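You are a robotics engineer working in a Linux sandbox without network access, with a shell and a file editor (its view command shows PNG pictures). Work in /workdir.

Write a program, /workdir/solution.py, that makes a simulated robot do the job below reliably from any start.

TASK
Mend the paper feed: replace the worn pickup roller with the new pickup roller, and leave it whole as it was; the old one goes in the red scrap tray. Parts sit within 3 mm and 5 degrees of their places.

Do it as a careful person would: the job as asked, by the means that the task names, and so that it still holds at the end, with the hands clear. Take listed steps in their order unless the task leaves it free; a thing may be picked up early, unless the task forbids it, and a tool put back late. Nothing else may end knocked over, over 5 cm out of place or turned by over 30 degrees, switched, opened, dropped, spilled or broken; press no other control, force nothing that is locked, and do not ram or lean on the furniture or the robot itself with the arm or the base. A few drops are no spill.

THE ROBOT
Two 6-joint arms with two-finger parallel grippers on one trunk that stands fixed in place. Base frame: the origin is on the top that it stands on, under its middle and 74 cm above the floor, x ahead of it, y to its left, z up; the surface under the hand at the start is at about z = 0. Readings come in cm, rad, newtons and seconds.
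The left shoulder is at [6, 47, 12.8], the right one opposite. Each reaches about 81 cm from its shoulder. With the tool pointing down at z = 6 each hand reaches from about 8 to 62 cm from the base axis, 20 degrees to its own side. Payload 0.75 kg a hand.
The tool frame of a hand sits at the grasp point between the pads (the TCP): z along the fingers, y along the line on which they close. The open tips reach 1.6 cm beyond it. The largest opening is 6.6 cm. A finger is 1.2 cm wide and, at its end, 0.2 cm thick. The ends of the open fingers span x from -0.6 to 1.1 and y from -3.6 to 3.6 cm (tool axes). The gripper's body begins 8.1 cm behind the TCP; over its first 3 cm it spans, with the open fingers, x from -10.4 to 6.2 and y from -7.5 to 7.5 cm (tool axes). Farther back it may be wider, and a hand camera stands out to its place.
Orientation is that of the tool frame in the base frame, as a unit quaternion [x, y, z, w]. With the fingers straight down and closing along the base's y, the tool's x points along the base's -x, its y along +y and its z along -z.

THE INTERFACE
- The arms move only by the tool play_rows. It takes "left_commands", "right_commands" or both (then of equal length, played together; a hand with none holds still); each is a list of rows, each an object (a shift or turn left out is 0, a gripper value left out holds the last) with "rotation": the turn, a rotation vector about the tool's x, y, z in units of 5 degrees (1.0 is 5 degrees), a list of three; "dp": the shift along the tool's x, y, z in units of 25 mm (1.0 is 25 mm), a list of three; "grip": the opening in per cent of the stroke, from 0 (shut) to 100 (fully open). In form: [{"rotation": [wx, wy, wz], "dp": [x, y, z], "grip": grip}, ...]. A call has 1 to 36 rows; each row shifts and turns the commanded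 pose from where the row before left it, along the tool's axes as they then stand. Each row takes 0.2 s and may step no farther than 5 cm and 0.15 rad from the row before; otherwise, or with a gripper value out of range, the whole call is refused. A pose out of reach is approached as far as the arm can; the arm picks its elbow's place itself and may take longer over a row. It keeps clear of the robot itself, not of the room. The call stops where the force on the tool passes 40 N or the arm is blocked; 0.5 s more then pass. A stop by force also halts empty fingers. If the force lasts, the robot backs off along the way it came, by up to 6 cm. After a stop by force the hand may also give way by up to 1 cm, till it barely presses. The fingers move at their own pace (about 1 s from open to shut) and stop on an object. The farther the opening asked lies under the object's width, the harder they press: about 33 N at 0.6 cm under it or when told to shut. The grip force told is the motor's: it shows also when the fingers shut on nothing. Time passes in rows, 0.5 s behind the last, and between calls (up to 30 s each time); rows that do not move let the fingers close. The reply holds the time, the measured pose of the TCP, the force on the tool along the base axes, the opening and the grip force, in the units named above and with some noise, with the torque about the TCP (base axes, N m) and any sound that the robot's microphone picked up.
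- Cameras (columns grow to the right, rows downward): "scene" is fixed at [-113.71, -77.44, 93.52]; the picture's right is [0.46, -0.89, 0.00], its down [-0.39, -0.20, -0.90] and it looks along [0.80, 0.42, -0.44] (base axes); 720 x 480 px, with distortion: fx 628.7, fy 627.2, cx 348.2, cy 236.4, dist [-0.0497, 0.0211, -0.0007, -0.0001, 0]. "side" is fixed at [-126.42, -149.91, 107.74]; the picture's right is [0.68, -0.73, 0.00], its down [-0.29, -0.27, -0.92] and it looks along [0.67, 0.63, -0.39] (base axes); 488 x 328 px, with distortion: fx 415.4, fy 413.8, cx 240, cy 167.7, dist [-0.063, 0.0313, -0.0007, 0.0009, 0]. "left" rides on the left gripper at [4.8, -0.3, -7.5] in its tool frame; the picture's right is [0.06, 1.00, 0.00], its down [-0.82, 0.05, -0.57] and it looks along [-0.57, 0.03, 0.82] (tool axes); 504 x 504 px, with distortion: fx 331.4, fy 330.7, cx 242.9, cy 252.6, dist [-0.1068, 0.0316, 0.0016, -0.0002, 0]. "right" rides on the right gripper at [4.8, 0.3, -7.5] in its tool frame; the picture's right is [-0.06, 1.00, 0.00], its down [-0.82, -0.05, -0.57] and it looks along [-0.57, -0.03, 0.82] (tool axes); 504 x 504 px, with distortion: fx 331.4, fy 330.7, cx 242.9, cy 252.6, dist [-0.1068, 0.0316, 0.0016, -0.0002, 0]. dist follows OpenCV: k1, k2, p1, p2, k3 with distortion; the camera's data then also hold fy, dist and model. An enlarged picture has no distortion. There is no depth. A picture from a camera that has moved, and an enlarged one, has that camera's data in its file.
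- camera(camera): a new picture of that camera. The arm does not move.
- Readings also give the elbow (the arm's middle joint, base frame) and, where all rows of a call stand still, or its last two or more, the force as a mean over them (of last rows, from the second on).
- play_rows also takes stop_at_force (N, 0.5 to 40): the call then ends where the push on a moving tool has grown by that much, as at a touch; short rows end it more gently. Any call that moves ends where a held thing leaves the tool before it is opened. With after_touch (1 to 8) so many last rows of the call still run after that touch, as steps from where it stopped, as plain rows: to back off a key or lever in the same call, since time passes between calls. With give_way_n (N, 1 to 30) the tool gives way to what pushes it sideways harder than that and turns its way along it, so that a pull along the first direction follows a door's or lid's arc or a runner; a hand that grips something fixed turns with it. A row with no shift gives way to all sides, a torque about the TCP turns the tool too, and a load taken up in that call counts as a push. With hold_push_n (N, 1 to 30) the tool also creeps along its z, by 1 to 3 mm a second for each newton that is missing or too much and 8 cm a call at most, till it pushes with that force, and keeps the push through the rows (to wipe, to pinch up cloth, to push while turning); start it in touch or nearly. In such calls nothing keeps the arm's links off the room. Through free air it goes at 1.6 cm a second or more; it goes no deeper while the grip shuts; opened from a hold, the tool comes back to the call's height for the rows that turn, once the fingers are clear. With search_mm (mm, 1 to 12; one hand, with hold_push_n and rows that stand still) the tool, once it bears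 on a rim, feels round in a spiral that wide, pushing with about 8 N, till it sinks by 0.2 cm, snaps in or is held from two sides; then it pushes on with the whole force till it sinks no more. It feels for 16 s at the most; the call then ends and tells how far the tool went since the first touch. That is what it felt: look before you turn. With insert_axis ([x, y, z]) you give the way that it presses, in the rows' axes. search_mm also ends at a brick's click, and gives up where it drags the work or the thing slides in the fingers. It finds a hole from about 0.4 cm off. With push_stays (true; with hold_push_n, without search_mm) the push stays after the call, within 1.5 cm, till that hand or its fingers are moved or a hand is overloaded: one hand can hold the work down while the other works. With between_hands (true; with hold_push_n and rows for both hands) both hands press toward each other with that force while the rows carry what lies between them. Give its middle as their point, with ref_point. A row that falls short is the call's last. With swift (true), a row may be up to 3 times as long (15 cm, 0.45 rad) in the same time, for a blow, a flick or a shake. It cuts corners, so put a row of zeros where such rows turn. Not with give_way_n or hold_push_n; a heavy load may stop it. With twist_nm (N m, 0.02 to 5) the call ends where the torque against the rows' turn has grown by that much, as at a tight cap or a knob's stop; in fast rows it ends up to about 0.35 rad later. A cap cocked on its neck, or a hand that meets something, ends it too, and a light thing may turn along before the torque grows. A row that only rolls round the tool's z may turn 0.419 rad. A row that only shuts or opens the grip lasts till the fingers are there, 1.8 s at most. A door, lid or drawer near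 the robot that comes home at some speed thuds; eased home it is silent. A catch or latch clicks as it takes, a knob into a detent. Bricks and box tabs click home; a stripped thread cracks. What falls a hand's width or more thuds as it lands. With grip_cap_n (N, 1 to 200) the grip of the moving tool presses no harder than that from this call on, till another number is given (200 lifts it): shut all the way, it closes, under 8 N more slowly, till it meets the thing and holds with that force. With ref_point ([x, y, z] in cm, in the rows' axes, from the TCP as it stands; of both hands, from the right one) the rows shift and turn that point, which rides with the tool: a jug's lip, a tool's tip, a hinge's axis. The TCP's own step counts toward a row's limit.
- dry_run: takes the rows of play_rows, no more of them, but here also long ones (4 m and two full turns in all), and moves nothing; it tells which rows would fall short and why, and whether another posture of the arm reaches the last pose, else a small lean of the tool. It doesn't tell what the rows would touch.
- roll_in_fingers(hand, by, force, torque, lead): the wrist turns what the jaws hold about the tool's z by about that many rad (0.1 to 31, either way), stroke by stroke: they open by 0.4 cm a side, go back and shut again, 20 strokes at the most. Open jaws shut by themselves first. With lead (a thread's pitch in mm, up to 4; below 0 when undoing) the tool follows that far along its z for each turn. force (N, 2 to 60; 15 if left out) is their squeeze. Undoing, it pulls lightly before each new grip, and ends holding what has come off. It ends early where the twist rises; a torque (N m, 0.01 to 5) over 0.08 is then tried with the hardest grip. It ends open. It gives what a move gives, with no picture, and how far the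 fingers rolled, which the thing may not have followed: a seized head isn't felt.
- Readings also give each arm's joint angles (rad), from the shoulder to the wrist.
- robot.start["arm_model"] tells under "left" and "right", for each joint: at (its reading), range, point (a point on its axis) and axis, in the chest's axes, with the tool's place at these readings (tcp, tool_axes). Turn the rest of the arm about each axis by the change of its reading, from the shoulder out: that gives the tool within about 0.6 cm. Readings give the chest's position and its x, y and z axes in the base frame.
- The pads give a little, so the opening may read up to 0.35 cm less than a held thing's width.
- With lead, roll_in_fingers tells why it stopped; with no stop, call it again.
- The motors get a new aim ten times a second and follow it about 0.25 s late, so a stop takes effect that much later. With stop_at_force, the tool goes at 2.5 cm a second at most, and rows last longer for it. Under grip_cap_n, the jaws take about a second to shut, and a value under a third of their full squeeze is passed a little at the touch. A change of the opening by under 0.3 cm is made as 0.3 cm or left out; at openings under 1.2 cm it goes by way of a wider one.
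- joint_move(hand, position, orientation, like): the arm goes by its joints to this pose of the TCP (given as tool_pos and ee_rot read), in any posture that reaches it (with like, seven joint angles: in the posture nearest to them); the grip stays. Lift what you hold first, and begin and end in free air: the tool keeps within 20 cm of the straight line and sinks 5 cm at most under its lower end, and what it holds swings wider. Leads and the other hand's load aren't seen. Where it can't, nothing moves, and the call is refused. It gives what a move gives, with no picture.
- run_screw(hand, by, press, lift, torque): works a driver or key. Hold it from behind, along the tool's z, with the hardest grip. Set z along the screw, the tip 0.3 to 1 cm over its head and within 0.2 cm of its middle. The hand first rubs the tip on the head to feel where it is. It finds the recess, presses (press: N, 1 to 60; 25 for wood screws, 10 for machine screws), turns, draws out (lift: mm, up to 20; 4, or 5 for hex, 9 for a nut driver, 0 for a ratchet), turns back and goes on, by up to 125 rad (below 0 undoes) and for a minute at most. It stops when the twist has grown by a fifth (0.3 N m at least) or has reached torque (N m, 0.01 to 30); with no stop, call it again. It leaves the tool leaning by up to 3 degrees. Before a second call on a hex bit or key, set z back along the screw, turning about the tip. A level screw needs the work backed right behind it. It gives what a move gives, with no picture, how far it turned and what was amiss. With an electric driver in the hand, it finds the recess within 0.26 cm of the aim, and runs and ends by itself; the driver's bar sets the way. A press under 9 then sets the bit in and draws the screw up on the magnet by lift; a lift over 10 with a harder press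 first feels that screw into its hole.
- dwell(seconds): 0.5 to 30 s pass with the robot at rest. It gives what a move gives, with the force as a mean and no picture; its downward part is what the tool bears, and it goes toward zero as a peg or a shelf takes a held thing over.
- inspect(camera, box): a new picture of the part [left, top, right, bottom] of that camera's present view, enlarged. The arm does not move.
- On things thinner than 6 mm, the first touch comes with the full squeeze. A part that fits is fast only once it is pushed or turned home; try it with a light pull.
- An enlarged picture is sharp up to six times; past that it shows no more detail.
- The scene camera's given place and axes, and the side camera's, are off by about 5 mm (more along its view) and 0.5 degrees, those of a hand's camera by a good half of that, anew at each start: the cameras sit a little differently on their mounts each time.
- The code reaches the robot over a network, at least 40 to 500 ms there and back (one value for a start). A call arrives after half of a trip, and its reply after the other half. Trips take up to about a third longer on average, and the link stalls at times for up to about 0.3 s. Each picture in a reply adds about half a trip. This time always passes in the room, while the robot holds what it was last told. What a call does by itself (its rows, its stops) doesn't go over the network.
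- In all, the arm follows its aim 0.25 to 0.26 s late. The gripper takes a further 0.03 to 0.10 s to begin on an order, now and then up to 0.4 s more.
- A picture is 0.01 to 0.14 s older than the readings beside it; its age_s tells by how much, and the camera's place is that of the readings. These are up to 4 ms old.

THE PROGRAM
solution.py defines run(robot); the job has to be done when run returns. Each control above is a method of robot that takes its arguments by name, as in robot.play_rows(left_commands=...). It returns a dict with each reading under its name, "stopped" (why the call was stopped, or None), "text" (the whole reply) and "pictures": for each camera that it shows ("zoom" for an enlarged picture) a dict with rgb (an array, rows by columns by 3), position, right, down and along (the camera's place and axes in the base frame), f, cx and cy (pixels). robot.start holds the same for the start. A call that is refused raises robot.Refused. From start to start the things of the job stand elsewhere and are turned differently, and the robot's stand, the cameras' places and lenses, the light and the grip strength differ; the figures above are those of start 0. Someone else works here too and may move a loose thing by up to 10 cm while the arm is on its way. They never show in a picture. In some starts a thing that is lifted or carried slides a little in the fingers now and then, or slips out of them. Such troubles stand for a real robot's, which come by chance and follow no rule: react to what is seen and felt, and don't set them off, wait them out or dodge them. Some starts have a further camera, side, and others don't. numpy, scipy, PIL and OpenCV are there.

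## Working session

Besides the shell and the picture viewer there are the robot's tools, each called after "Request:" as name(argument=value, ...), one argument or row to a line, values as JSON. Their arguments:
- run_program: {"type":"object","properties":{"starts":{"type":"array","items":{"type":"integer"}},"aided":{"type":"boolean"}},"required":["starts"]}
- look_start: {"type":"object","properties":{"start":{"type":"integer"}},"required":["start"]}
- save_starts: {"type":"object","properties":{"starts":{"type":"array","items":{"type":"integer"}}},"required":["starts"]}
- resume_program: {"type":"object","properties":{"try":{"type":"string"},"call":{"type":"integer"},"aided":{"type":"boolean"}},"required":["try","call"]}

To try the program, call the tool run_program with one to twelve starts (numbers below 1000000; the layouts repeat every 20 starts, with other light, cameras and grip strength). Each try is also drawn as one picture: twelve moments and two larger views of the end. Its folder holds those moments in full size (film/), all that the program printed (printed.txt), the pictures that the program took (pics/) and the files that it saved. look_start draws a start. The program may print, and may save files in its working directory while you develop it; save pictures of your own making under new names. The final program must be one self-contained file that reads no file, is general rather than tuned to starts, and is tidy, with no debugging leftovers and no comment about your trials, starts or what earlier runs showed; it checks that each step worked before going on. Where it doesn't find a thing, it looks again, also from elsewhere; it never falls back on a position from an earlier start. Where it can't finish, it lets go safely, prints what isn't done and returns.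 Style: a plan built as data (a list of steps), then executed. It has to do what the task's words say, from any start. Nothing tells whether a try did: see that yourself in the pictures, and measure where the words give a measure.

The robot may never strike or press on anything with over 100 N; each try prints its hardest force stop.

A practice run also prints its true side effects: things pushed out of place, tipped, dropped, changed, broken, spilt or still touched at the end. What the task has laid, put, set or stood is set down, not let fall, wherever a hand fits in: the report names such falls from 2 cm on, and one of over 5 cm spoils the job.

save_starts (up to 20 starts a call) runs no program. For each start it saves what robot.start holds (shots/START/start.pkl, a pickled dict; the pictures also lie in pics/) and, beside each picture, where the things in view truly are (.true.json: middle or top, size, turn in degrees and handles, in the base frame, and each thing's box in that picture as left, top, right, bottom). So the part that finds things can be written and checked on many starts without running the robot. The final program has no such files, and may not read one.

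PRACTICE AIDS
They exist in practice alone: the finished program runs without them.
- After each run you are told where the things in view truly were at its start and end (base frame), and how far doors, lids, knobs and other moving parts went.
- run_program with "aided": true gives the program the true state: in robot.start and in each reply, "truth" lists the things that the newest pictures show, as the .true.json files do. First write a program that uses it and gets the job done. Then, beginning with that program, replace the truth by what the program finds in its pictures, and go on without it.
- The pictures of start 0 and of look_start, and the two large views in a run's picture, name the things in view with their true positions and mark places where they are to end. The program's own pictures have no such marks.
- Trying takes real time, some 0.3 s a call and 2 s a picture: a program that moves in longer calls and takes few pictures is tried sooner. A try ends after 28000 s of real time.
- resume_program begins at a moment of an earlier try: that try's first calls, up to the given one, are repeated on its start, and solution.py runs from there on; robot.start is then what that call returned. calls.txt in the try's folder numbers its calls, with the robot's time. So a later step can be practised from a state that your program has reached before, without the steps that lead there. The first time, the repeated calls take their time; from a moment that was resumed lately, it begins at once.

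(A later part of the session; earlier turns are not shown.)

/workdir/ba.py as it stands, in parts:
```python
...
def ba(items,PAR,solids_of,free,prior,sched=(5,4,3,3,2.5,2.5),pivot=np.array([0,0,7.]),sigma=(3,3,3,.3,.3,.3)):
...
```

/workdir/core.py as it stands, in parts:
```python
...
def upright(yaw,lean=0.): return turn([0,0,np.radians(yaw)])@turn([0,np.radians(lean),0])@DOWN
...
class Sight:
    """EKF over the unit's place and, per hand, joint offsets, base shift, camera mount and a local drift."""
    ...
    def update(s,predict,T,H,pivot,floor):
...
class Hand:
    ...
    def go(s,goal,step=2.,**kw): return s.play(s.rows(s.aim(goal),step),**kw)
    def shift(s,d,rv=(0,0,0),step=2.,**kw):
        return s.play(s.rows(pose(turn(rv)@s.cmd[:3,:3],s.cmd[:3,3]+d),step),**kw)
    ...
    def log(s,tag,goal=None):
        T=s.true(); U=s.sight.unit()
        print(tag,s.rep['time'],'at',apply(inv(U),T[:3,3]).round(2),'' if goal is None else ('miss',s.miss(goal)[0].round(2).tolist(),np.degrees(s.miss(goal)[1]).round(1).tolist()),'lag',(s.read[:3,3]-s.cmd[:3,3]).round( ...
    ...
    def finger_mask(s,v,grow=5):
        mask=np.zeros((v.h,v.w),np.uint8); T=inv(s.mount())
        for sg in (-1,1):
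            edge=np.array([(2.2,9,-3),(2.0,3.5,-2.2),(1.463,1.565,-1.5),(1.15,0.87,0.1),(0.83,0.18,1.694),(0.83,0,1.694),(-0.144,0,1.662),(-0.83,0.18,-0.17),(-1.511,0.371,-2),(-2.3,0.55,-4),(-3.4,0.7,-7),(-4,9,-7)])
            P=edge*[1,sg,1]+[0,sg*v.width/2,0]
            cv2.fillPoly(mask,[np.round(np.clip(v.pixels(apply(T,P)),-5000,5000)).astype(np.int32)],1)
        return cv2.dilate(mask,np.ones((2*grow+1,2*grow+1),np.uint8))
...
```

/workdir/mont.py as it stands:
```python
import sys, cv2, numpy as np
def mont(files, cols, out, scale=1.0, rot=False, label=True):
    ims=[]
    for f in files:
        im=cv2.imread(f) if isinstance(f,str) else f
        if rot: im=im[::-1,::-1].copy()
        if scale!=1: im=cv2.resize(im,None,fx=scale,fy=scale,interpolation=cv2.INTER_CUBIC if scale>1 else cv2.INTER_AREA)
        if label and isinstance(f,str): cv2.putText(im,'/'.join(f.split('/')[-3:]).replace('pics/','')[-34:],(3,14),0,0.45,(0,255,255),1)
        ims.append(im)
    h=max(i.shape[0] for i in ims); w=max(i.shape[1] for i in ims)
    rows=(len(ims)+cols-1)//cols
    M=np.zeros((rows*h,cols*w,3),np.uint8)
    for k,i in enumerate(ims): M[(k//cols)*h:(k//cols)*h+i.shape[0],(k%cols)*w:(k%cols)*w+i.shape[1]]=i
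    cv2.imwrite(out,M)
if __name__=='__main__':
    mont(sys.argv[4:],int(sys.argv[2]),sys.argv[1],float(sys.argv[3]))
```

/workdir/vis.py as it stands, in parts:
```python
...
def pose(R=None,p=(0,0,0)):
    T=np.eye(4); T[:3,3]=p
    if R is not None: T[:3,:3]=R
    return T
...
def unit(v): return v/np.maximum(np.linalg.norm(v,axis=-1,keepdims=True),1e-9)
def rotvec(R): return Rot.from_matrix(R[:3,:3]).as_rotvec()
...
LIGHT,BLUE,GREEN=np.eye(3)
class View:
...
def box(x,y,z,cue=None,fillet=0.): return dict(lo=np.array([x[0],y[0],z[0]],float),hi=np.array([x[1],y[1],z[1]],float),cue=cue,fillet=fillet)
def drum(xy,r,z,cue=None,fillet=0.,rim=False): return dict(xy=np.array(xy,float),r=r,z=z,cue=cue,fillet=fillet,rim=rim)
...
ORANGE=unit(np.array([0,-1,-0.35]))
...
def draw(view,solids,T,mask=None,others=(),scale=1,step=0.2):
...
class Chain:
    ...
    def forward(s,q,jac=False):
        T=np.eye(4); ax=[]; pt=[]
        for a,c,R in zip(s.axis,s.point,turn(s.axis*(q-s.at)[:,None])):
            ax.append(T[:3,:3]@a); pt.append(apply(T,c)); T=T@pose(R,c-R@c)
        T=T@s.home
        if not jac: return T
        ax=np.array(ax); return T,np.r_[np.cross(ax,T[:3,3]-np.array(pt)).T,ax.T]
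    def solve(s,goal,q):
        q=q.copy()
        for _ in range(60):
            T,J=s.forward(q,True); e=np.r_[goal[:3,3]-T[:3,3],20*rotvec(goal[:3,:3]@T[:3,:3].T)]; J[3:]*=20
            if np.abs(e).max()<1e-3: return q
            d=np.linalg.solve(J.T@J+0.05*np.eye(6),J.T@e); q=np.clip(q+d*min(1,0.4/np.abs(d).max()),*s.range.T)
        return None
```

View /workdir/v/a.png

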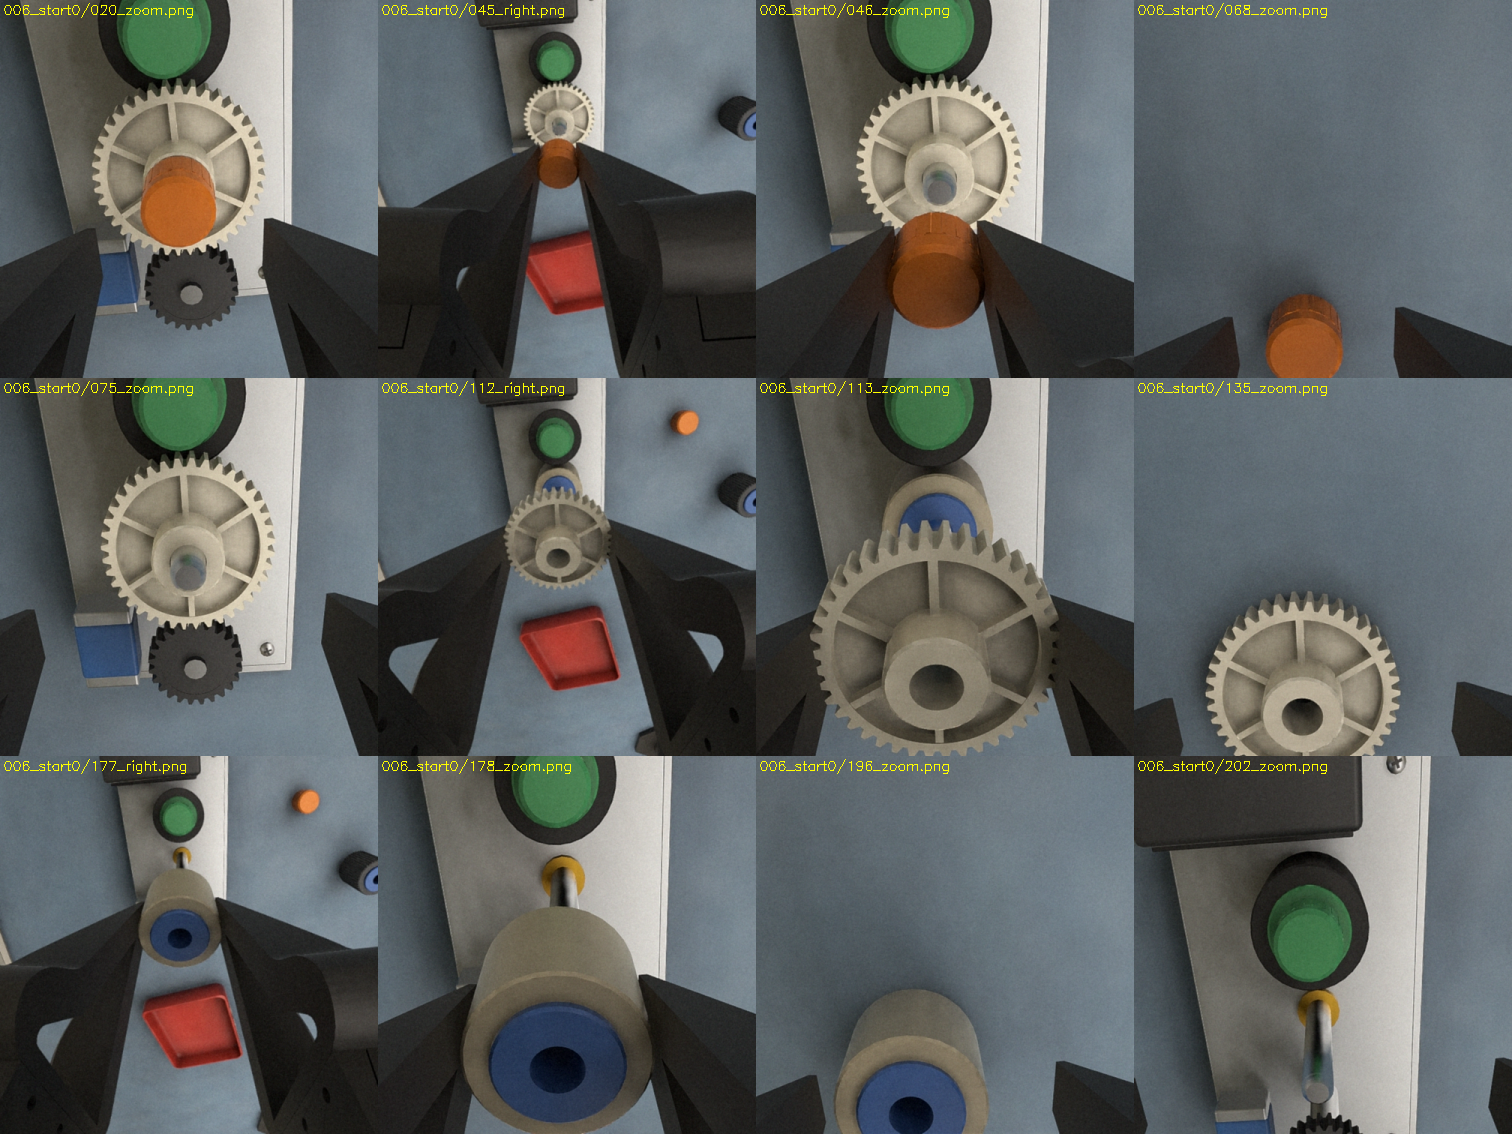

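```bash
cd /workdir && cat > ex5.py <<'EOF'
import pickle
def run(robot):
    np.set_printoptions(suppress=True,linewidth=200,precision=3)
    S=Sight(); H={n:Hand(robot,S,n) for n in ('left','right')}
    h=H['right']; o=H['left']; D=[]
    o.go(pose(upright(0),[25,35,26]))
    def step(d,n,tag):
        for i in range(n):
            h.shift(d); D.append(dict(tag=tag,cmd=h.cmd.copy(),read=h.read.copy(),q=h.q.copy(),F=h.force,t=h.rep['time'],tq=h.rep['right_ft_torque']))
    for p in ([22,-2,19],[22,-20,19]):
        h.go(pose(upright(90),p)); r=unit(np.array([p[0]-6,p[1]+47,0.])); t=np.cross([0,0,1],r)
        step([0,0,-0.4],10,'down'); step([0,0,0.4],10,'up'); step([0,0,-0.4],8,'down')
        step(t*0.1,14,'t+'); step(-t*0.1,18,'t-'); step(r*0.1,10,'r+'); step(-r*0.1,14,'r-'); step([0,0,0],4,'rest')
    pickle.dump((D,h.chain.__dict__),open('log.pkl','wb'))
EOF
cat vis.py core.py ex5.py > solution.py
```

```text
(no output)
```

Request:
run_program(
  starts=[0,2],
  aided=true,
)

```text
start 0: the program ran to its end; ended at 158 s after 179 calls; force stops 0; side effects: none; picture: runs/007_start0/film.png
truly, at the start (base frame, cm): brake roller middle [29.0, -12.6, 4.4], turned -90.0 degrees; new pickup roller middle [13.6, -7.1, 1.7], turned 142.0 degrees; feed gear middle [29.0, -9.4, 6.9], turned -90.0 degrees; green shaft clip middle [29.0, -12.5, 6.9], turned -90.0 degrees; orange shaft clip middle [29.0, -9.4, 8.5], turned -90.0 degrees; worn pickup roller middle [29.0, -9.4, 4.4], turned -90.0 degrees; red scrap tray top [28.7, 12.8, 0.4], turned -77.0 degrees; scrap tray middle [28.7, 12.8, 1.2], turned -77.0 degrees; leaflet middle [55.6, -18.9, 13.3], turned -98.0 degrees
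truly, at the end (base frame, cm): brake roller middle [29.0, -12.6, 4.4], turned -90.0 degrees; new pickup roller middle [13.6, -7.1, 1.7], turned 142.0 degrees; feed gear middle [29.0, -9.4, 6.9], turned -90.0 degrees; green shaft clip middle [29.0, -12.5, 6.9], turned -90.0 degrees; orange shaft clip middle [29.0, -9.4, 8.5], turned -90.0 degrees; worn pickup roller middle [29.0, -9.4, 4.4], turned -90.0 degrees; red scrap tray top [28.7, 12.8, 0.4], turned -77.0 degrees; leaflet middle [55.6, -18.9, 13.3], turned -98.0 degrees; scrap tray middle [28.7, 12.8, 1.2], turned -77.0 degrees

start 2: the program ran to its end; ended at 148 s after 179 calls; force stops 0; side effects: none; picture: runs/007_start2/film.png
truly, at the start (base frame, cm): brake roller middle [29.0, -12.6, 4.4], turned -90.0 degrees; new pickup roller middle [31.7, -24.4, 1.7], turned -90.0 degrees; feed gear middle [29.0, -9.4, 6.9], turned -90.0 degrees; green shaft clip middle [29.0, -12.6, 6.9], turned -90.0 degrees; orange shaft clip middle [29.0, -9.4, 8.5], turned -90.0 degrees; worn pickup roller middle [29.0, -9.4, 4.4], turned -90.0 degrees; red scrap tray top [26.8, 7.7, 0.4], turned -64.0 degrees; scrap tray middle [26.8, 7.7, 1.2], turned -64.0 degrees; leaflet middle [57.2, -12.7, 13.3], turned -76.0 degrees
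truly, at the end (base frame, cm): brake roller middle [29.0, -12.6, 4.4], turned -90.0 degrees; new pickup roller middle [31.7, -24.4, 1.7], turned -90.0 degrees; feed gear middle [29.0, -9.4, 6.9], turned -90.0 degrees; green shaft clip middle [29.0, -12.6, 6.9], turned -90.0 degrees; orange shaft clip middle [29.0, -9.4, 8.5], turned -90.0 degrees; worn pickup roller middle [29.0, -9.4, 4.4], turned -90.0 degrees; red scrap tray top [26.8, 7.7, 0.4], turned -64.0 degrees; scrap tray middle [26.8, 7.7, 1.2], turned -64.0 degrees; leaflet middle [57.2, -12.7, 13.3], turned -76.0 degrees
```

```bash
cd /workdir && cat > t10.py <<'EOF'
import pickle,sys
from vis import *
np.set_printoptions(suppress=True,linewidth=220,precision=2)
D,cd=pickle.load(open(sys.argv[1],'rb')); ch=Chain.__new__(Chain); ch.__dict__=cd
prev=None
for d in D[:88]:
    T,J=ch.forward(d['q'],True)
    e=np.r_[d['cmd'][:3,3]-d['read'][:3,3],rotvec(d['cmd'][:3,:3]@d['read'][:3,:3].T)]
    lag=np.linalg.solve(J,e)
    dq=d['q']-prev['q'] if prev else d['q']*0
    tau=J.T@np.r_[d['F']/100,d['tq']]
    print(d['tag'].ljust(4),'lag',np.round(lag*1000).astype(int),'dq',np.round(dq*1000).astype(int),'dp',(d['read'][:3,3]-(prev or d)['read'][:3,3]),'tau',tau,'fk',(T[:3,3]-d['read'][:3,3]))
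    prev=d
EOF
python3 t10.py runs/007_start0/log.pkl
```

```text
down lag [ 2  6  2  9 -3 -3] dq [0 0 0 0 0 0] dp [0. 0. 0.] tau [-0.23 -0.99 -0.64 -0.04  0.1  -0.01] fk [0.02 0.02 0.  ]
down lag [ 0  3  9  9 -7 -2] dq [ 2  2  7  0 -9  0] dp [-0.06  0.08 -0.3 ] tau [ 0.16 -1.2  -0.99  0.12 -0.07  0.02] fk [ 0.01  0.03 -0.  ]
down lag [ 0  3  8  9 -6 -3] dq [  0   0  16   0 -13   0] dp [ 0.    0.01 -0.43] tau [ 0.22 -1.14 -0.72  0.2   0.14 -0.  ] fk [-0.01 -0.03 -0.05]
down lag [ 0  3  2  9 -1 -2] dq [  0   1  16   0 -18   0] dp [ 0.02  0.   -0.57] tau [-0.04 -1.63 -1.23 -0.01 -0.09 -0.02] fk [-0.01  0.01 -0.01]
down lag [-1  2  0  9 -1 -2] dq [  1   0  17   0 -14   0] dp [-0.07 -0.03 -0.55] tau [-0.03 -0.51 -1.07  0.03 -0.51 -0.02] fk [-0.01 -0.    0.03]
down lag [-2  4  3 11 -3 -3] dq [  0   0   7   0 -10   0] dp [ 0.    0.03 -0.21] tau [-0.33 -1.04 -0.9  -0.18 -0.05 -0.03] fk [0.01 0.02 0.03]
down lag [-1  2  8  9 -9 -3] dq [ 0  0 11  0 -9  0] dp [-0.02 -0.02 -0.34] tau [ 0.05 -0.83 -0.78 -0.05 -0.1  -0.02] fk [ 0.01 -0.01  0.04]
down lag [ -1   3   7   9 -10  -3] dq [  0   0  12   0 -12   0] dp [-0.01 -0.01 -0.38] tau [-0.   -1.13 -0.94  0.   -0.05 -0.03] fk [ 0.02 -0.02  0.06]
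down lag [-1  5  5  8 -7 -3] dq [  0   0  12   0 -13   0] dp [ 0.01  0.   -0.35] tau [ 0.5  -0.94 -0.85  0.21 -0.07  0.04] fk [ 0.01 -0.02  0.05]
down lag [-1  4  5  9 -9 -3] dq [  0   2  14   0 -13   0] dp [-0.01 -0.04 -0.43] tau [-0.31 -1.19 -0.95 -0.17 -0.06 -0.01] fk [ 0.   -0.02 -0.03]
up   lag [-1  4 -8  8  2 -3] dq [0 0 0 0 3 0] dp [-0.04 -0.06  0.  ] tau [-0.01 -0.3   1.48  0.    1.27 -0.01] fk [ 0.02 -0.01 -0.03]
up   lag [-1 -1 -2  9 -2 -5] dq [  0   2 -16   0  14   0] dp [0.04 0.07 0.35] tau [-0.12  0.8   2.6  -0.05  1.61  0.02] fk [ 0.01 -0.01  0.  ]
up   lag [-2 -1 -8 10  2 -6] dq [ 0  0 -8  0 12  0] dp [-0.05 -0.04  0.2 ] tau [ 0.3   0.47  2.    0.09  1.3  -0.02] fk [ 0.04 -0.03  0.04]
up   lag [ -2  -2 -11   9   3  -5] dq [ 0  0 -9  0 11  0] dp [ 0.01 -0.03  0.3 ] tau [ 0.09  0.9   2.13 -0.01  1.19 -0.01] fk [ 0.02 -0.02  0.01]
up   lag [ -1  -2 -11   9   4  -5] dq [  0   0 -14   0  14   0] dp [0.01 0.   0.39] tau [0.08 0.89 1.97 0.02 1.06 0.  ] fk [ 0.01 -0.01  0.04]
up   lag [-2 -4 -4  9 -1 -5] dq [  0   0 -16   0  15   0] dp [-0.01  0.08  0.5 ] tau [-0.04  0.77  2.08 -0.02  1.23  0.02] fk [ 0.03 -0.06  0.02]
up   lag [-2 -3 -5 10  1 -5] dq [  0   0 -14   0  13   0] dp [0.03 0.01 0.4 ] tau [-0.02  0.73  2.18 -0.01  1.36  0.01] fk [ 0.01 -0.04  0.04]
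up   lag [-1 -3 -8  8  0 -4] dq [  0   0 -10   0  14   0] dp [-0.02 -0.07  0.32] tau [-0.07  0.68  1.9  -0.07  1.16 -0.02] fk [ 0.01 -0.05  0.02]
up   lag [-2 -2 -5  9  2 -4] dq [  0   0 -19   0  12   0] dp [0.02 0.09 0.56] tau [0.23 0.97 2.5  0.11 1.54 0.02] fk [ 0.03 -0.01  0.03]
up   lag [-1 -1 -9  8  4 -2] dq [  0   2 -11   0  14   0] dp [-0.01 -0.05  0.3 ] tau [0.17 1.22 2.4  0.1  1.31 0.  ] fk [ 0.02 -0.02 -0.04]
down lag [ -2  -3   8  10 -12  -4] dq [ 0  0  0  0 -2  0] dp [0.01 0.03 0.01] tau [-0.06 -0.45  0.2  -0.07  0.58  0.01] fk [ 0.02 -0.01 -0.05]
down lag [ -1  -4  12   7 -11  -2] dq [  0   0  12   0 -16   0] dp [ 0.04  0.08 -0.34] tau [ 0.2  -0.76 -1.21  0.06 -0.51  0.05] fk [ 0.01 -0.01 -0.07]
down lag [-2 -3 12  9 -8 -3] dq [  0   0  11   0 -14   0] dp [ 0.    0.06 -0.37] tau [ 0.11 -0.82 -0.76  0.02 -0.08 -0.02] fk [ 0.04 -0.01 -0.03]
down lag [ -2  -4  16   8 -10  -4] dq [  0   0   8   0 -10   0] dp [ 0.    0.06 -0.26] tau [-0.23 -1.38 -1.32 -0.12 -0.3  -0.  ] fk [ 0.05 -0.03 -0.01]
down lag [ -2  -3  13   9 -10  -4] dq [  0   0  16   0 -12   0] dp [ 0.01 -0.06 -0.48] tau [-0.33 -1.05 -0.98 -0.12 -0.13  0.02] fk [ 0.01 -0.04 -0.01]
down lag [ -1  -3  13   9 -10  -4] dq [  0   0  12   0 -14   0] dp [ 0.01 -0.01 -0.39] tau [ 0.05 -1.12 -1.12 -0.02 -0.24 -0.  ] fk [ 0.01 -0.    0.02]
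down lag [-2 -3 11  9 -8 -5] dq [  0   0  16   0 -16   0] dp [-0.01  0.01 -0.46] tau [-0.12 -1.01 -1.   -0.05 -0.16 -0.01] fk [ 0.02 -0.03  0.  ]
down lag [-2 -2  9  9 -7 -5] dq [  0   1  12   0 -12   0] dp [-0.02 -0.02 -0.4 ] tau [ 0.24 -0.91 -1.21  0.09 -0.41  0.02] fk [ 0.03 -0.02 -0.  ]
t+   lag [ 0 -1  5  9 -3 -3] dq [ 0  0  4  0 -4  0] dp [ 0.   -0.02 -0.11] tau [ 0.16 -0.74 -1.11  0.07 -0.4   0.01] fk [ 0.03 -0.01 -0.01]
t+   lag [ 3 -1  4  9 -2 -1] dq [0 0 0 0 0 0] dp [ 0.   -0.01 -0.02] tau [ 0.13 -0.87  0.1   0.06  0.53  0.01] fk [0.03 0.   0.01]
t+   lag [ 3 -3  7  8 -6  0] dq [2 0 0 0 0 2] dp [-0.07  0.04  0.01] tau [-0.21 -0.76 -0.83 -0.11 -0.23 -0.02] fk [ 0.01 -0.01 -0.  ]
t+   lag [ 4 -3  7  8 -6  1] dq [2 0 0 0 0 2] dp [-0.07  0.03  0.  ] tau [-0.06 -0.04  1.13 -0.06  0.92 -0.03] fk [-0.01 -0.   -0.  ]
t+   lag [ 3 -3  6  8 -4  0] dq [3 0 0 0 0 2] dp [-0.13  0.05 -0.05] tau [-0.1  -0.07  1.43 -0.1   1.2  -0.05] fk [-0.02 -0.01  0.05]
t+   lag [ 3 -3  6  8 -4  0] dq [2 0 0 0 0 1] dp [-0.09  0.03  0.  ] tau [-0.21  0.08  1.1  -0.13  0.87 -0.03] fk [-0.02 -0.01  0.05]
t+   lag [ 3 -3  6  8 -5  0] dq [2 0 0 0 0 4] dp [-0.11  0.04  0.01] tau [ 0.15 -0.7  -0.96  0.03 -0.35 -0.  ] fk [ 0.   -0.01  0.04]
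t+   lag [ 2 -3  4  8 -4 -1] dq [3 0 0 0 0 2] dp [-0.12  0.02 -0.02] tau [-0.27 -0.33 -0.44 -0.14 -0.22 -0.03] fk [-0.01  0.01  0.06]
t+   lag [ 3 -3  4  8 -3  0] dq [2 0 0 0 0 1] dp [-0.07  0.03 -0.01] tau [ 0.02 -0.92 -1.26 -0.   -0.45 -0.01] fk [-0.03  0.01  0.07]
t+   lag [ 2 -3  4  8 -3 -1] dq [2 0 2 0 0 4] dp [-0.13  0.04 -0.01] tau [-0.02 -1.03 -1.23 -0.03 -0.37  0.01] fk [-0.01 -0.04  0.02]
t+   lag [ 4 -2  3  8 -2  1] dq [0 0 0 0 0 0] dp [-0.02  0.   -0.02] tau [-0.69 -0.66 -0.31 -0.28  0.16 -0.01] fk [ 0.01 -0.04  0.04]
t+   lag [ 4 -4  4  9 -5  0] dq [2 0 0 0 0 2] dp [-0.09  0.01 -0.02] tau [-0.16 -0.55 -0.47 -0.12 -0.04 -0.04] fk [ 0.01 -0.02  0.06]
t+   lag [ 2 -4  3  9 -4  2] dq [5 0 0 0 0 3] dp [-0.17  0.06 -0.03] tau [-0.21  0.04  0.54 -0.09  0.44 -0.03] fk [-0.04 -0.    0.09]
t+   lag [ 4 -4  3  9 -4  1] dq [0 2 1 0 0 0] dp [ 0.    0.   -0.01] tau [-0.11  0.13  0.43 -0.11  0.34 -0.05] fk [-0.05 -0.02 -0.03]
t-   lag [ 2 -4  3  9 -4 -1] dq [0 0 0 0 0 0] dp [-0.01  0.    0.  ] tau [ 0.25 -0.43 -0.77  0.09 -0.37 -0.  ] fk [-0.04 -0.02 -0.03]
t-   lag [ 0 -4  3  9 -3 -4] dq [0 0 0 0 0 0] dp [ 0.    0.   -0.01] tau [ 0.31  0.23  0.56  0.12  0.28 -0.01] fk [-0.04 -0.02 -0.02]
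t-   lag [-2 -4  2  9 -3 -6] dq [0 0 0 0 0 0] dp [ 0.    0.   -0.01] tau [-0.22 -0.55 -0.63 -0.1  -0.25  0.01] fk [-0.04 -0.02 -0.01]
t-   lag [-4 -4  2  9 -3 -8] dq [0 0 0 0 0 0] dp [ 0.   -0.01  0.  ] tau [0.37 0.43 0.8  0.15 0.39 0.01] fk [-0.04 -0.01 -0.01]
t-   lag [-5 -4  2  9 -3 -8] dq [-2  0  0  0  0  0] dp [ 0.08 -0.03  0.01] tau [-0.03 -0.35 -0.44 -0.   -0.18  0.08] fk [-0.03 -0.01 -0.02]
t-   lag [-5 -4  3  9 -3 -8] dq [-2  0  0  0  0 -2] dp [ 0.09 -0.02 -0.01] tau [-0.46 -0.21 -0.38 -0.19 -0.21  0.02] fk [-0.03 -0.02 -0.01]
t-   lag [-5 -5  3  9 -3 -9] dq [-1  0  0  0  0 -1] dp [ 0.07 -0.01 -0.01] tau [-0.39 -0.19 -0.52 -0.18 -0.3   0.01] fk [-0.05 -0.02  0.  ]
t-   lag [-4 -4  2  9 -3 -8] dq [-4  0  0  0  0 -4] dp [ 0.14 -0.06 -0.01] tau [ 0.02  0.28  0.74  0.04  0.45 -0.01] fk [-0.01 -0.02  0.01]
t-   lag [-4 -3  1  9 -2 -6] dq [-3  0  0  0  0 -2] dp [ 0.11 -0.06  0.  ] tau [0.08 0.07 0.32 0.04 0.21 0.02] fk [ 0.01 -0.01  0.01]
t-   lag [-3 -6  4 10 -6 -7] dq [-2  0  0  0  0 -3] dp [ 0.15 -0.04 -0.02] tau [ 0.04  0.06  0.7  -0.    0.53 -0.01] fk [-0.04 -0.    0.03]
t-   lag [-3 -4  3  9 -3 -7] dq [-2  0  0  0  0 -2] dp [ 0.07 -0.01  0.03] tau [0.21 0.76 1.74 0.1  1.   0.  ] fk [-0.02 -0.02  0.  ]
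t-   lag [-5 -4  3  9 -3 -8] dq [-2  0 -1  0  0 -2] dp [ 0.04 -0.02  0.02] tau [0.31 0.99 1.63 0.14 0.76 0.  ] fk [ 0.03 -0.01  0.01]
t-   lag [-2 -5  4  9 -3 -6] dq [-3  0  0  0  0 -3] dp [ 0.2  -0.04 -0.02] tau [0.16 0.43 1.3  0.07 0.73 0.01] fk [-0.03 -0.02  0.03]
t-   lag [-4 -5  4  9 -3 -6] dq [0 0 0 0 0 0] dp [0. 0. 0.] tau [0.32 0.27 0.52 0.15 0.28 0.03] fk [-0.03 -0.02  0.03]
t-   lag [-3 -5  4  9 -3 -5] dq [-4  0  0  0  0 -4] dp [ 0.14 -0.05  0.  ] tau [0.06 0.36 0.88 0.02 0.56 0.03] fk [ 0.01 -0.03  0.03]
t-   lag [-3 -4  3  9 -3 -5] dq [-1  2  0  0  0 -1] dp [ 0.11 -0.06  0.01] tau [ 0.31 -0.15  0.92  0.1   0.9  -0.01] fk [-0.06  0.02 -0.07]
t-   lag [-5 -4  3  9 -3 -7] dq [0 0 0 0 0 0] dp [0. 0. 0.] tau [0.52 0.14 0.99 0.24 0.79 0.01] fk [-0.06  0.02 -0.07]
t-   lag [-2 -5  4  9 -3 -6] dq [-6  0  0  0  0 -6] dp [ 0.23 -0.06 -0.02] tau [ 0.36  0.38  1.    0.15  0.67 -0.  ] fk [-0.02 -0.02 -0.05]
r+   lag [-2 -2 -2  9 -1 -6] dq [ 0  0 -2  0  0  0] dp [ 0.    0.01 -0.01] tau [ 0.28  0.02  0.88  0.09  0.72 -0.02] fk [-0.    0.01  0.02]
r+   lag [-3 -2 -2 10 -2 -6] dq [ 0  2 -2  0  0  0] dp [ 0.02  0.06 -0.05] tau [0.3  0.81 2.58 0.17 1.66 0.01] fk [-0.   -0.01  0.03]
r+   lag [ -2   3 -11   9   4  -6] dq [-1  0  0  0  0  0] dp [0.01 0.01 0.01] tau [-0.25  1.31  2.39 -0.06  1.25  0.01] fk [ 0.03 -0.03  0.02]
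r+   lag [ -2   4 -11   9   3  -5] dq [ 0  3 -5  0  2  0] dp [0.04 0.07 0.04] tau [-0.02  0.39  2.14 -0.02  1.48  0.03] fk [ 0.02 -0.03 -0.02]
r+   lag [-2  1 -8  9  3 -5] dq [ 0  5 -9  0  2  0] dp [ 0.06  0.17 -0.06] tau [-0.51  1.    2.56 -0.21  1.51  0.02] fk [ 0.02 -0.04  0.07]
r+   lag [ -2   4 -13   9   4  -5] dq [ 0  2 -2  0  0  0] dp [0.   0.01 0.02] tau [0.17 0.7  2.49 0.1  1.62 0.02] fk [ 0.03 -0.    0.02]
r+   lag [ -2   3 -11   9   5  -5] dq [ 1  5 -8  0  3  0] dp [ 0.06  0.13 -0.04] tau [ 0.23  0.82  2.52  0.07  1.56 -0.02] fk [-0.03  0.    0.06]
r+   lag [-2  1 -8  9  3 -5] dq [  0   7 -11   0   5   0] dp [0.05 0.14 0.02] tau [-0.04  0.47  2.26  0.    1.56  0.02] fk [-0.03  0.01  0.03]
r+   lag [-2  1 -9  9  3 -5] dq [ 0  4 -5  0  4  0] dp [0.02 0.08 0.01] tau [0.19 1.3  2.64 0.1  1.47 0.  ] fk [-0.03 -0.03 -0.03]
r+   lag [-2  2 -8  9  2 -5] dq [ 0  3 -7  0  2  0] dp [0.03 0.09 0.04] tau [0.19 1.07 2.66 0.1  1.58 0.  ] fk [-0.02 -0.01 -0.01]
r-   lag [-2 -2 -1  9 -1 -5] dq [0 0 0 0 0 0] dp [0. 0. 0.] tau [0.4  0.68 1.88 0.18 1.16 0.03] fk [-0.02 -0.01 -0.01]
r-   lag [-2 -7  6  9 -3 -5] dq [0 0 0 0 0 0] dp [0.   0.01 0.  ] tau [-0.1  -0.39 -0.51 -0.05 -0.26 -0.01] fk [-0.02 -0.02 -0.01]
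r-   lag [ -2 -11  12   8  -7  -5] dq [0 0 0 0 0 0] dp [-0.01 -0.03 -0.03] tau [-0.02 -0.67 -1.49 -0.03 -0.89 -0.  ] fk [-0.01  0.01  0.02]
r-   lag [ -2 -14   5   8  -5  -5] dq [ 0  0 12  0 -2  0] dp [-0.07 -0.2  -0.37] tau [-0.1  -0.86 -1.98 -0.05 -1.11  0.03] fk [-0.02  0.    0.04]
r-   lag [ -2 -18  10   8  -7  -5] dq [0 0 2 0 0 0] dp [ 0.   -0.01 -0.01] tau [-0.09 -0.62 -1.8  -0.07 -1.09 -0.  ] fk [-0.03 -0.03 -0.01]
r-   lag [ -3 -21  12   9  -9  -6] dq [ 0  0  3  0 -2  0] dp [-0.05 -0.06 -0.1 ] tau [ 0.11 -1.02 -2.7   0.03 -1.62  0.04] fk [ 0.01  0.01 -0.  ]
r-   lag [ -2 -28  19   9 -13  -6] dq [ 0  0  6  0 -2  0] dp [ 0.   -0.04 -0.12] tau [-0.21 -0.39 -2.27 -0.12 -1.57  0.02] fk [-0.02 -0.04 -0.06]
r-   lag [ -2 -30  16   9 -10  -5] dq [ 0 -1  5  0 -3  0] dp [-0.02 -0.09 -0.2 ] tau [ 0.05 -0.41 -2.62  0.02 -1.85  0.01] fk [-0.02  0.    0.04]
r-   lag [ -1 -32  20   9 -12  -5] dq [ 0 -2  3  0  0  0] dp [ 0.   -0.05  0.03] tau [ 0.2   0.22 -2.32  0.08 -2.   -0.  ] fk [-0.04 -0.01  0.02]
r-   lag [ -2 -29  13   9  -8  -6] dq [ 0 -5 11  0 -4  0] dp [-0.1  -0.16 -0.06] tau [ 0.24  0.02 -2.54  0.08 -2.   -0.  ] fk [-0.   -0.02 -0.01]
r-   lag [ -2 -29  13   9  -8  -5] dq [ 0 -6  9  0 -5  0] dp [ 0.   -0.1   0.01] tau [-0.21 -0.33 -2.56 -0.12 -1.86 -0.02] fk [-0.04 -0.02  0.  ]
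r-   lag [ -2 -29  16   8  -9  -5] dq [ 0 -3  1  0  0  0] dp [-0.04 -0.03  0.11] tau [-1.    0.13 -2.42 -0.42 -2.04 -0.03] fk [-0.01 -0.02  0.01]
r-   lag [ -2 -28  14   9 -11  -5] dq [ 0 -5  9  0 -2  0] dp [-0.05 -0.18  0.01] tau [-0.11 -0.25 -2.55 -0.03 -1.87 -0.  ] fk [-0.02 -0.   -0.03]
r-   lag [ -2 -31  20   9 -13  -5] dq [ 0 -2  2  0  0  0] dp [ 0.   -0.01  0.  ] tau [ 0.13 -0.43 -2.72  0.02 -1.91  0.01] fk [-0.04 -0.04  0.01]
rest lag [ -2 -27  10   9  -5  -6] dq [ 0  0  5  0 -3  0] dp [-0.04 -0.07 -0.1 ] tau [ 0.23 -0.33 -2.7   0.06 -1.96 -0.03] fk [-0.02 -0.02 -0.04]
rest lag [ -2 -27  10   9  -6  -6] dq [ 0 -2  0  0  0  0] dp [0.   0.   0.01] tau [ 0.   -0.22 -2.53 -0.01 -1.88 -0.02] fk [-0.02 -0.02  0.04]
rest lag [ -3 -26  10   9  -6  -6] dq [ 0  0  0  0 -2  0] dp [-0.01 -0.01  0.01] tau [-0.46 -0.49 -2.82 -0.19 -2.    0.01] fk [0.01 0.02 0.03]
rest lag [ -3 -26   9   9  -6  -6] dq [0 0 2 0 0 0] dp [ 0.   -0.01  0.01] tau [-0.09 -0.15 -2.39 -0.08 -1.8  -0.01] fk [-0.01 -0.01 -0.04]
```

```bash
cd /workdir && cat > t11.py <<'EOF'
import pickle
exec(open('vis.py').read()); exec(open('core.py').read())
from ba import ba
from mont import mont
np.set_printoptions(suppress=True,linewidth=200)
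p,items=pickle.load(open('fit1.pkl','rb'))
items=[it for it in items if it['l']['tag']!='full'][::2]
for it in items: it['v']=View(it['l']['pic']); it['T']=it['T']@pose(p=[0,0,-0.1]); it['st']=3
L=pickle.load(open('runs/006_start0/log.pkl','rb'))
class Fake:
    def __init__(s,M): s.M=M
    def mount(s): return s.M
for i,j,st in ((3,2,3),(6,5,3),(13,12,2),(16,15,2),(23,22,1),(26,25,1),(33,32,0),(35,34,0),(32,32,0),(34,34,0),(22,22,1),(12,12,2),(15,15,2),(25,25,1)):
    v=View(L[i]['pic']); v.width=L[i]['w']
    items.append(dict(v=v,T=L[j]['TU']@pose(p=[0,0,-0.1]),st=st,mask=Hand.finger_mask(Fake(L[i]['mount']),v,3)))
for k in ('fz','tz','bz','rz0','rz1','hz','pz','oz'): p[k]+=0.1
p.update(gz=7.6,gf=0.15,gr=0.8,cf=0.15,cr=0.795,cz0=7.8,cz=9.2,kr=0.68,kz=2.7,ir=1.72,iz=6.88,br=1.025,wz=6.1,cy=0.,ghr=0.4,ghz=7.7,gur=0.8,whr=0.41,fy0=-8.8,fy1=7.6,fx0=-3.8,fx1=4.4)
def solids(p,it):
    S=[box((p['fx0'],p['fx1']),(p['fy0'],p['fy1']),(0,p['fz']),-BLUE),
       box((p['tx0']+.03,p['tx1']-.03),(p['ty0']+.03,p['ty1']-.03),(0.3,p['tz']-0.1)),
       box((p['tx0'],p['tx1']),(p['ty0'],p['ty1']),(p['tz']-0.2,p['tz']),-BLUE),
       box((p['bx0'],p['bx1']),(p['by0'],p['by1']),(2.3,p['bz']),-LIGHT,p['bf']),
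       box((-1.3,3.9),(-5.3,-4.9),(2.5,5.5)),
       drum((p['gcx'],p['gy']),p['rr'],(p['rz0'],p['rz1']),-LIGHT,0.1),
       drum((p['gcx'],p['gy']),p['hr'],(5.9,p['hz']),GREEN),
       drum((p['gcx'],p['gy']),p['gr'],(6.1,p['gz']),GREEN,p['gf']),
       drum((p['pcx'],p['py']),1.32,(6.2,6.95)),
       drum((p['pcx'],p['py']),0.35,(2.4,6.2)),
       drum((p['pcx'],p['py']),p['pr'],(6.95,p['pz']),LIGHT,rim=True),
       box((p['ox0'],p['ox1']),(p['oy0'],p['oy1']),(2.5,p['oz']),BLUE,p['of']),
       box((1.93,3.87),(2.8,3.15),(2.5,4.05)),box((1.93,3.87),(5.26,5.6),(2.5,4.05)),
       drum((0,0),0.35,(2.7,8.55)),drum((0,0),p['kr'],(2.6,p['kz']),ORANGE)]
    if it['st']>0: S+=[drum((0,0),1.48,(2.85,5.95)),drum((0,0),p['br'],(5.95,p['wz']),BLUE,0.03)]
    if it['st']>1: S+=[drum((0,0),2.0,(6.1,6.8)),drum((0,0),0.78,(6.8,7.68)),drum((0,0),p['ir'],(6.8,p['iz']),-LIGHT,rim=True)]
    if it['st']>2: S+=[drum((0,p['cy']),p['cr'],(p['cz0'],p['cz']),ORANGE,p['cf'])]
    return S
free=[k for k in p if k not in ('gf','cf','cy','fy0','fy1','ghr','ghz','gur','whr','fz','gcx','pcx')]
p['gcx']=p['pcx']=0; p['fz']=float(__import__('sys').argv[1])
p=ba(items,p,solids,free,{},sched=(8,6,5,4,3,3,2.5,2.5,2.5,2.5))
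print({k:round(float(v),3) for k,v in p.items()})
mont([draw(items[i]['v'],solids(p,items[i]),items[i]['T'],items[i].get('mask')) for i in (3,10,-12,-10,-8,-7)],3,'v/a.png')
for it in items: del it['v']
pickle.dump((p,items),open('fit3.pkl','wb'))
EOF
time python3 t11.py 0.25
```

```text
8 0.925 0.147
6 0.957 0.03
5 0.958 0.009
4 0.957 0.01
3 0.957 0.01
3 0.956 0.008
2.5 0.956 0.008
2.5 0.955 0.007
2.5 0.956 0.006
2.5 0.955 0.004
{'fx0': -3.81, 'fx1': 4.416, 'fy0': -8.8, 'fy1': 7.6, 'fz': 0.25, 'tx0': -3.241, 'tx1': 4.04, 'ty0': -7.248, 'ty1': 6.025, 'tz': 2.312, 'bx0': -1.398, 'bx1': 3.999, 'by0': -7.216, 'by1': -5.225, 'bz': 5.766, 'bf': 0.2, 'gy': -3.161, 'gr': 0.834, 'gz': 7.522, 'gf': 0.15, 'rr': 1.501, 'rz0': 2.834, 'rz1': 5.903, 'hr': 1.072, 'hz': 6.055, 'py': 3.209, 'pr': 0.297, 'pz': 7.088, 'ox0': 1.968, 'ox1': 3.85, 'oy0': 3.251, 'oy1': 5.169, 'oz': 4.062, 'of': 0.142, 'cr': 0.794, 'cz': 9.162, 'cf': 0.15, 'cz0': 7.648, 'gcx': 0.0, 'pcx': 0.0, 'kr': 0.688, 'kz': 2.672, 'ir': 1.739, 'iz': 6.882, 'br': 1.044, 'wz': 6.045, 'cy': 0.0, 'ghr': 0.4, 'ghz': 7.7, 'gur': 0.8, 'whr': 0.41}
real	0m39.640s
user	0m40.231s
sys	0m0.492s
```

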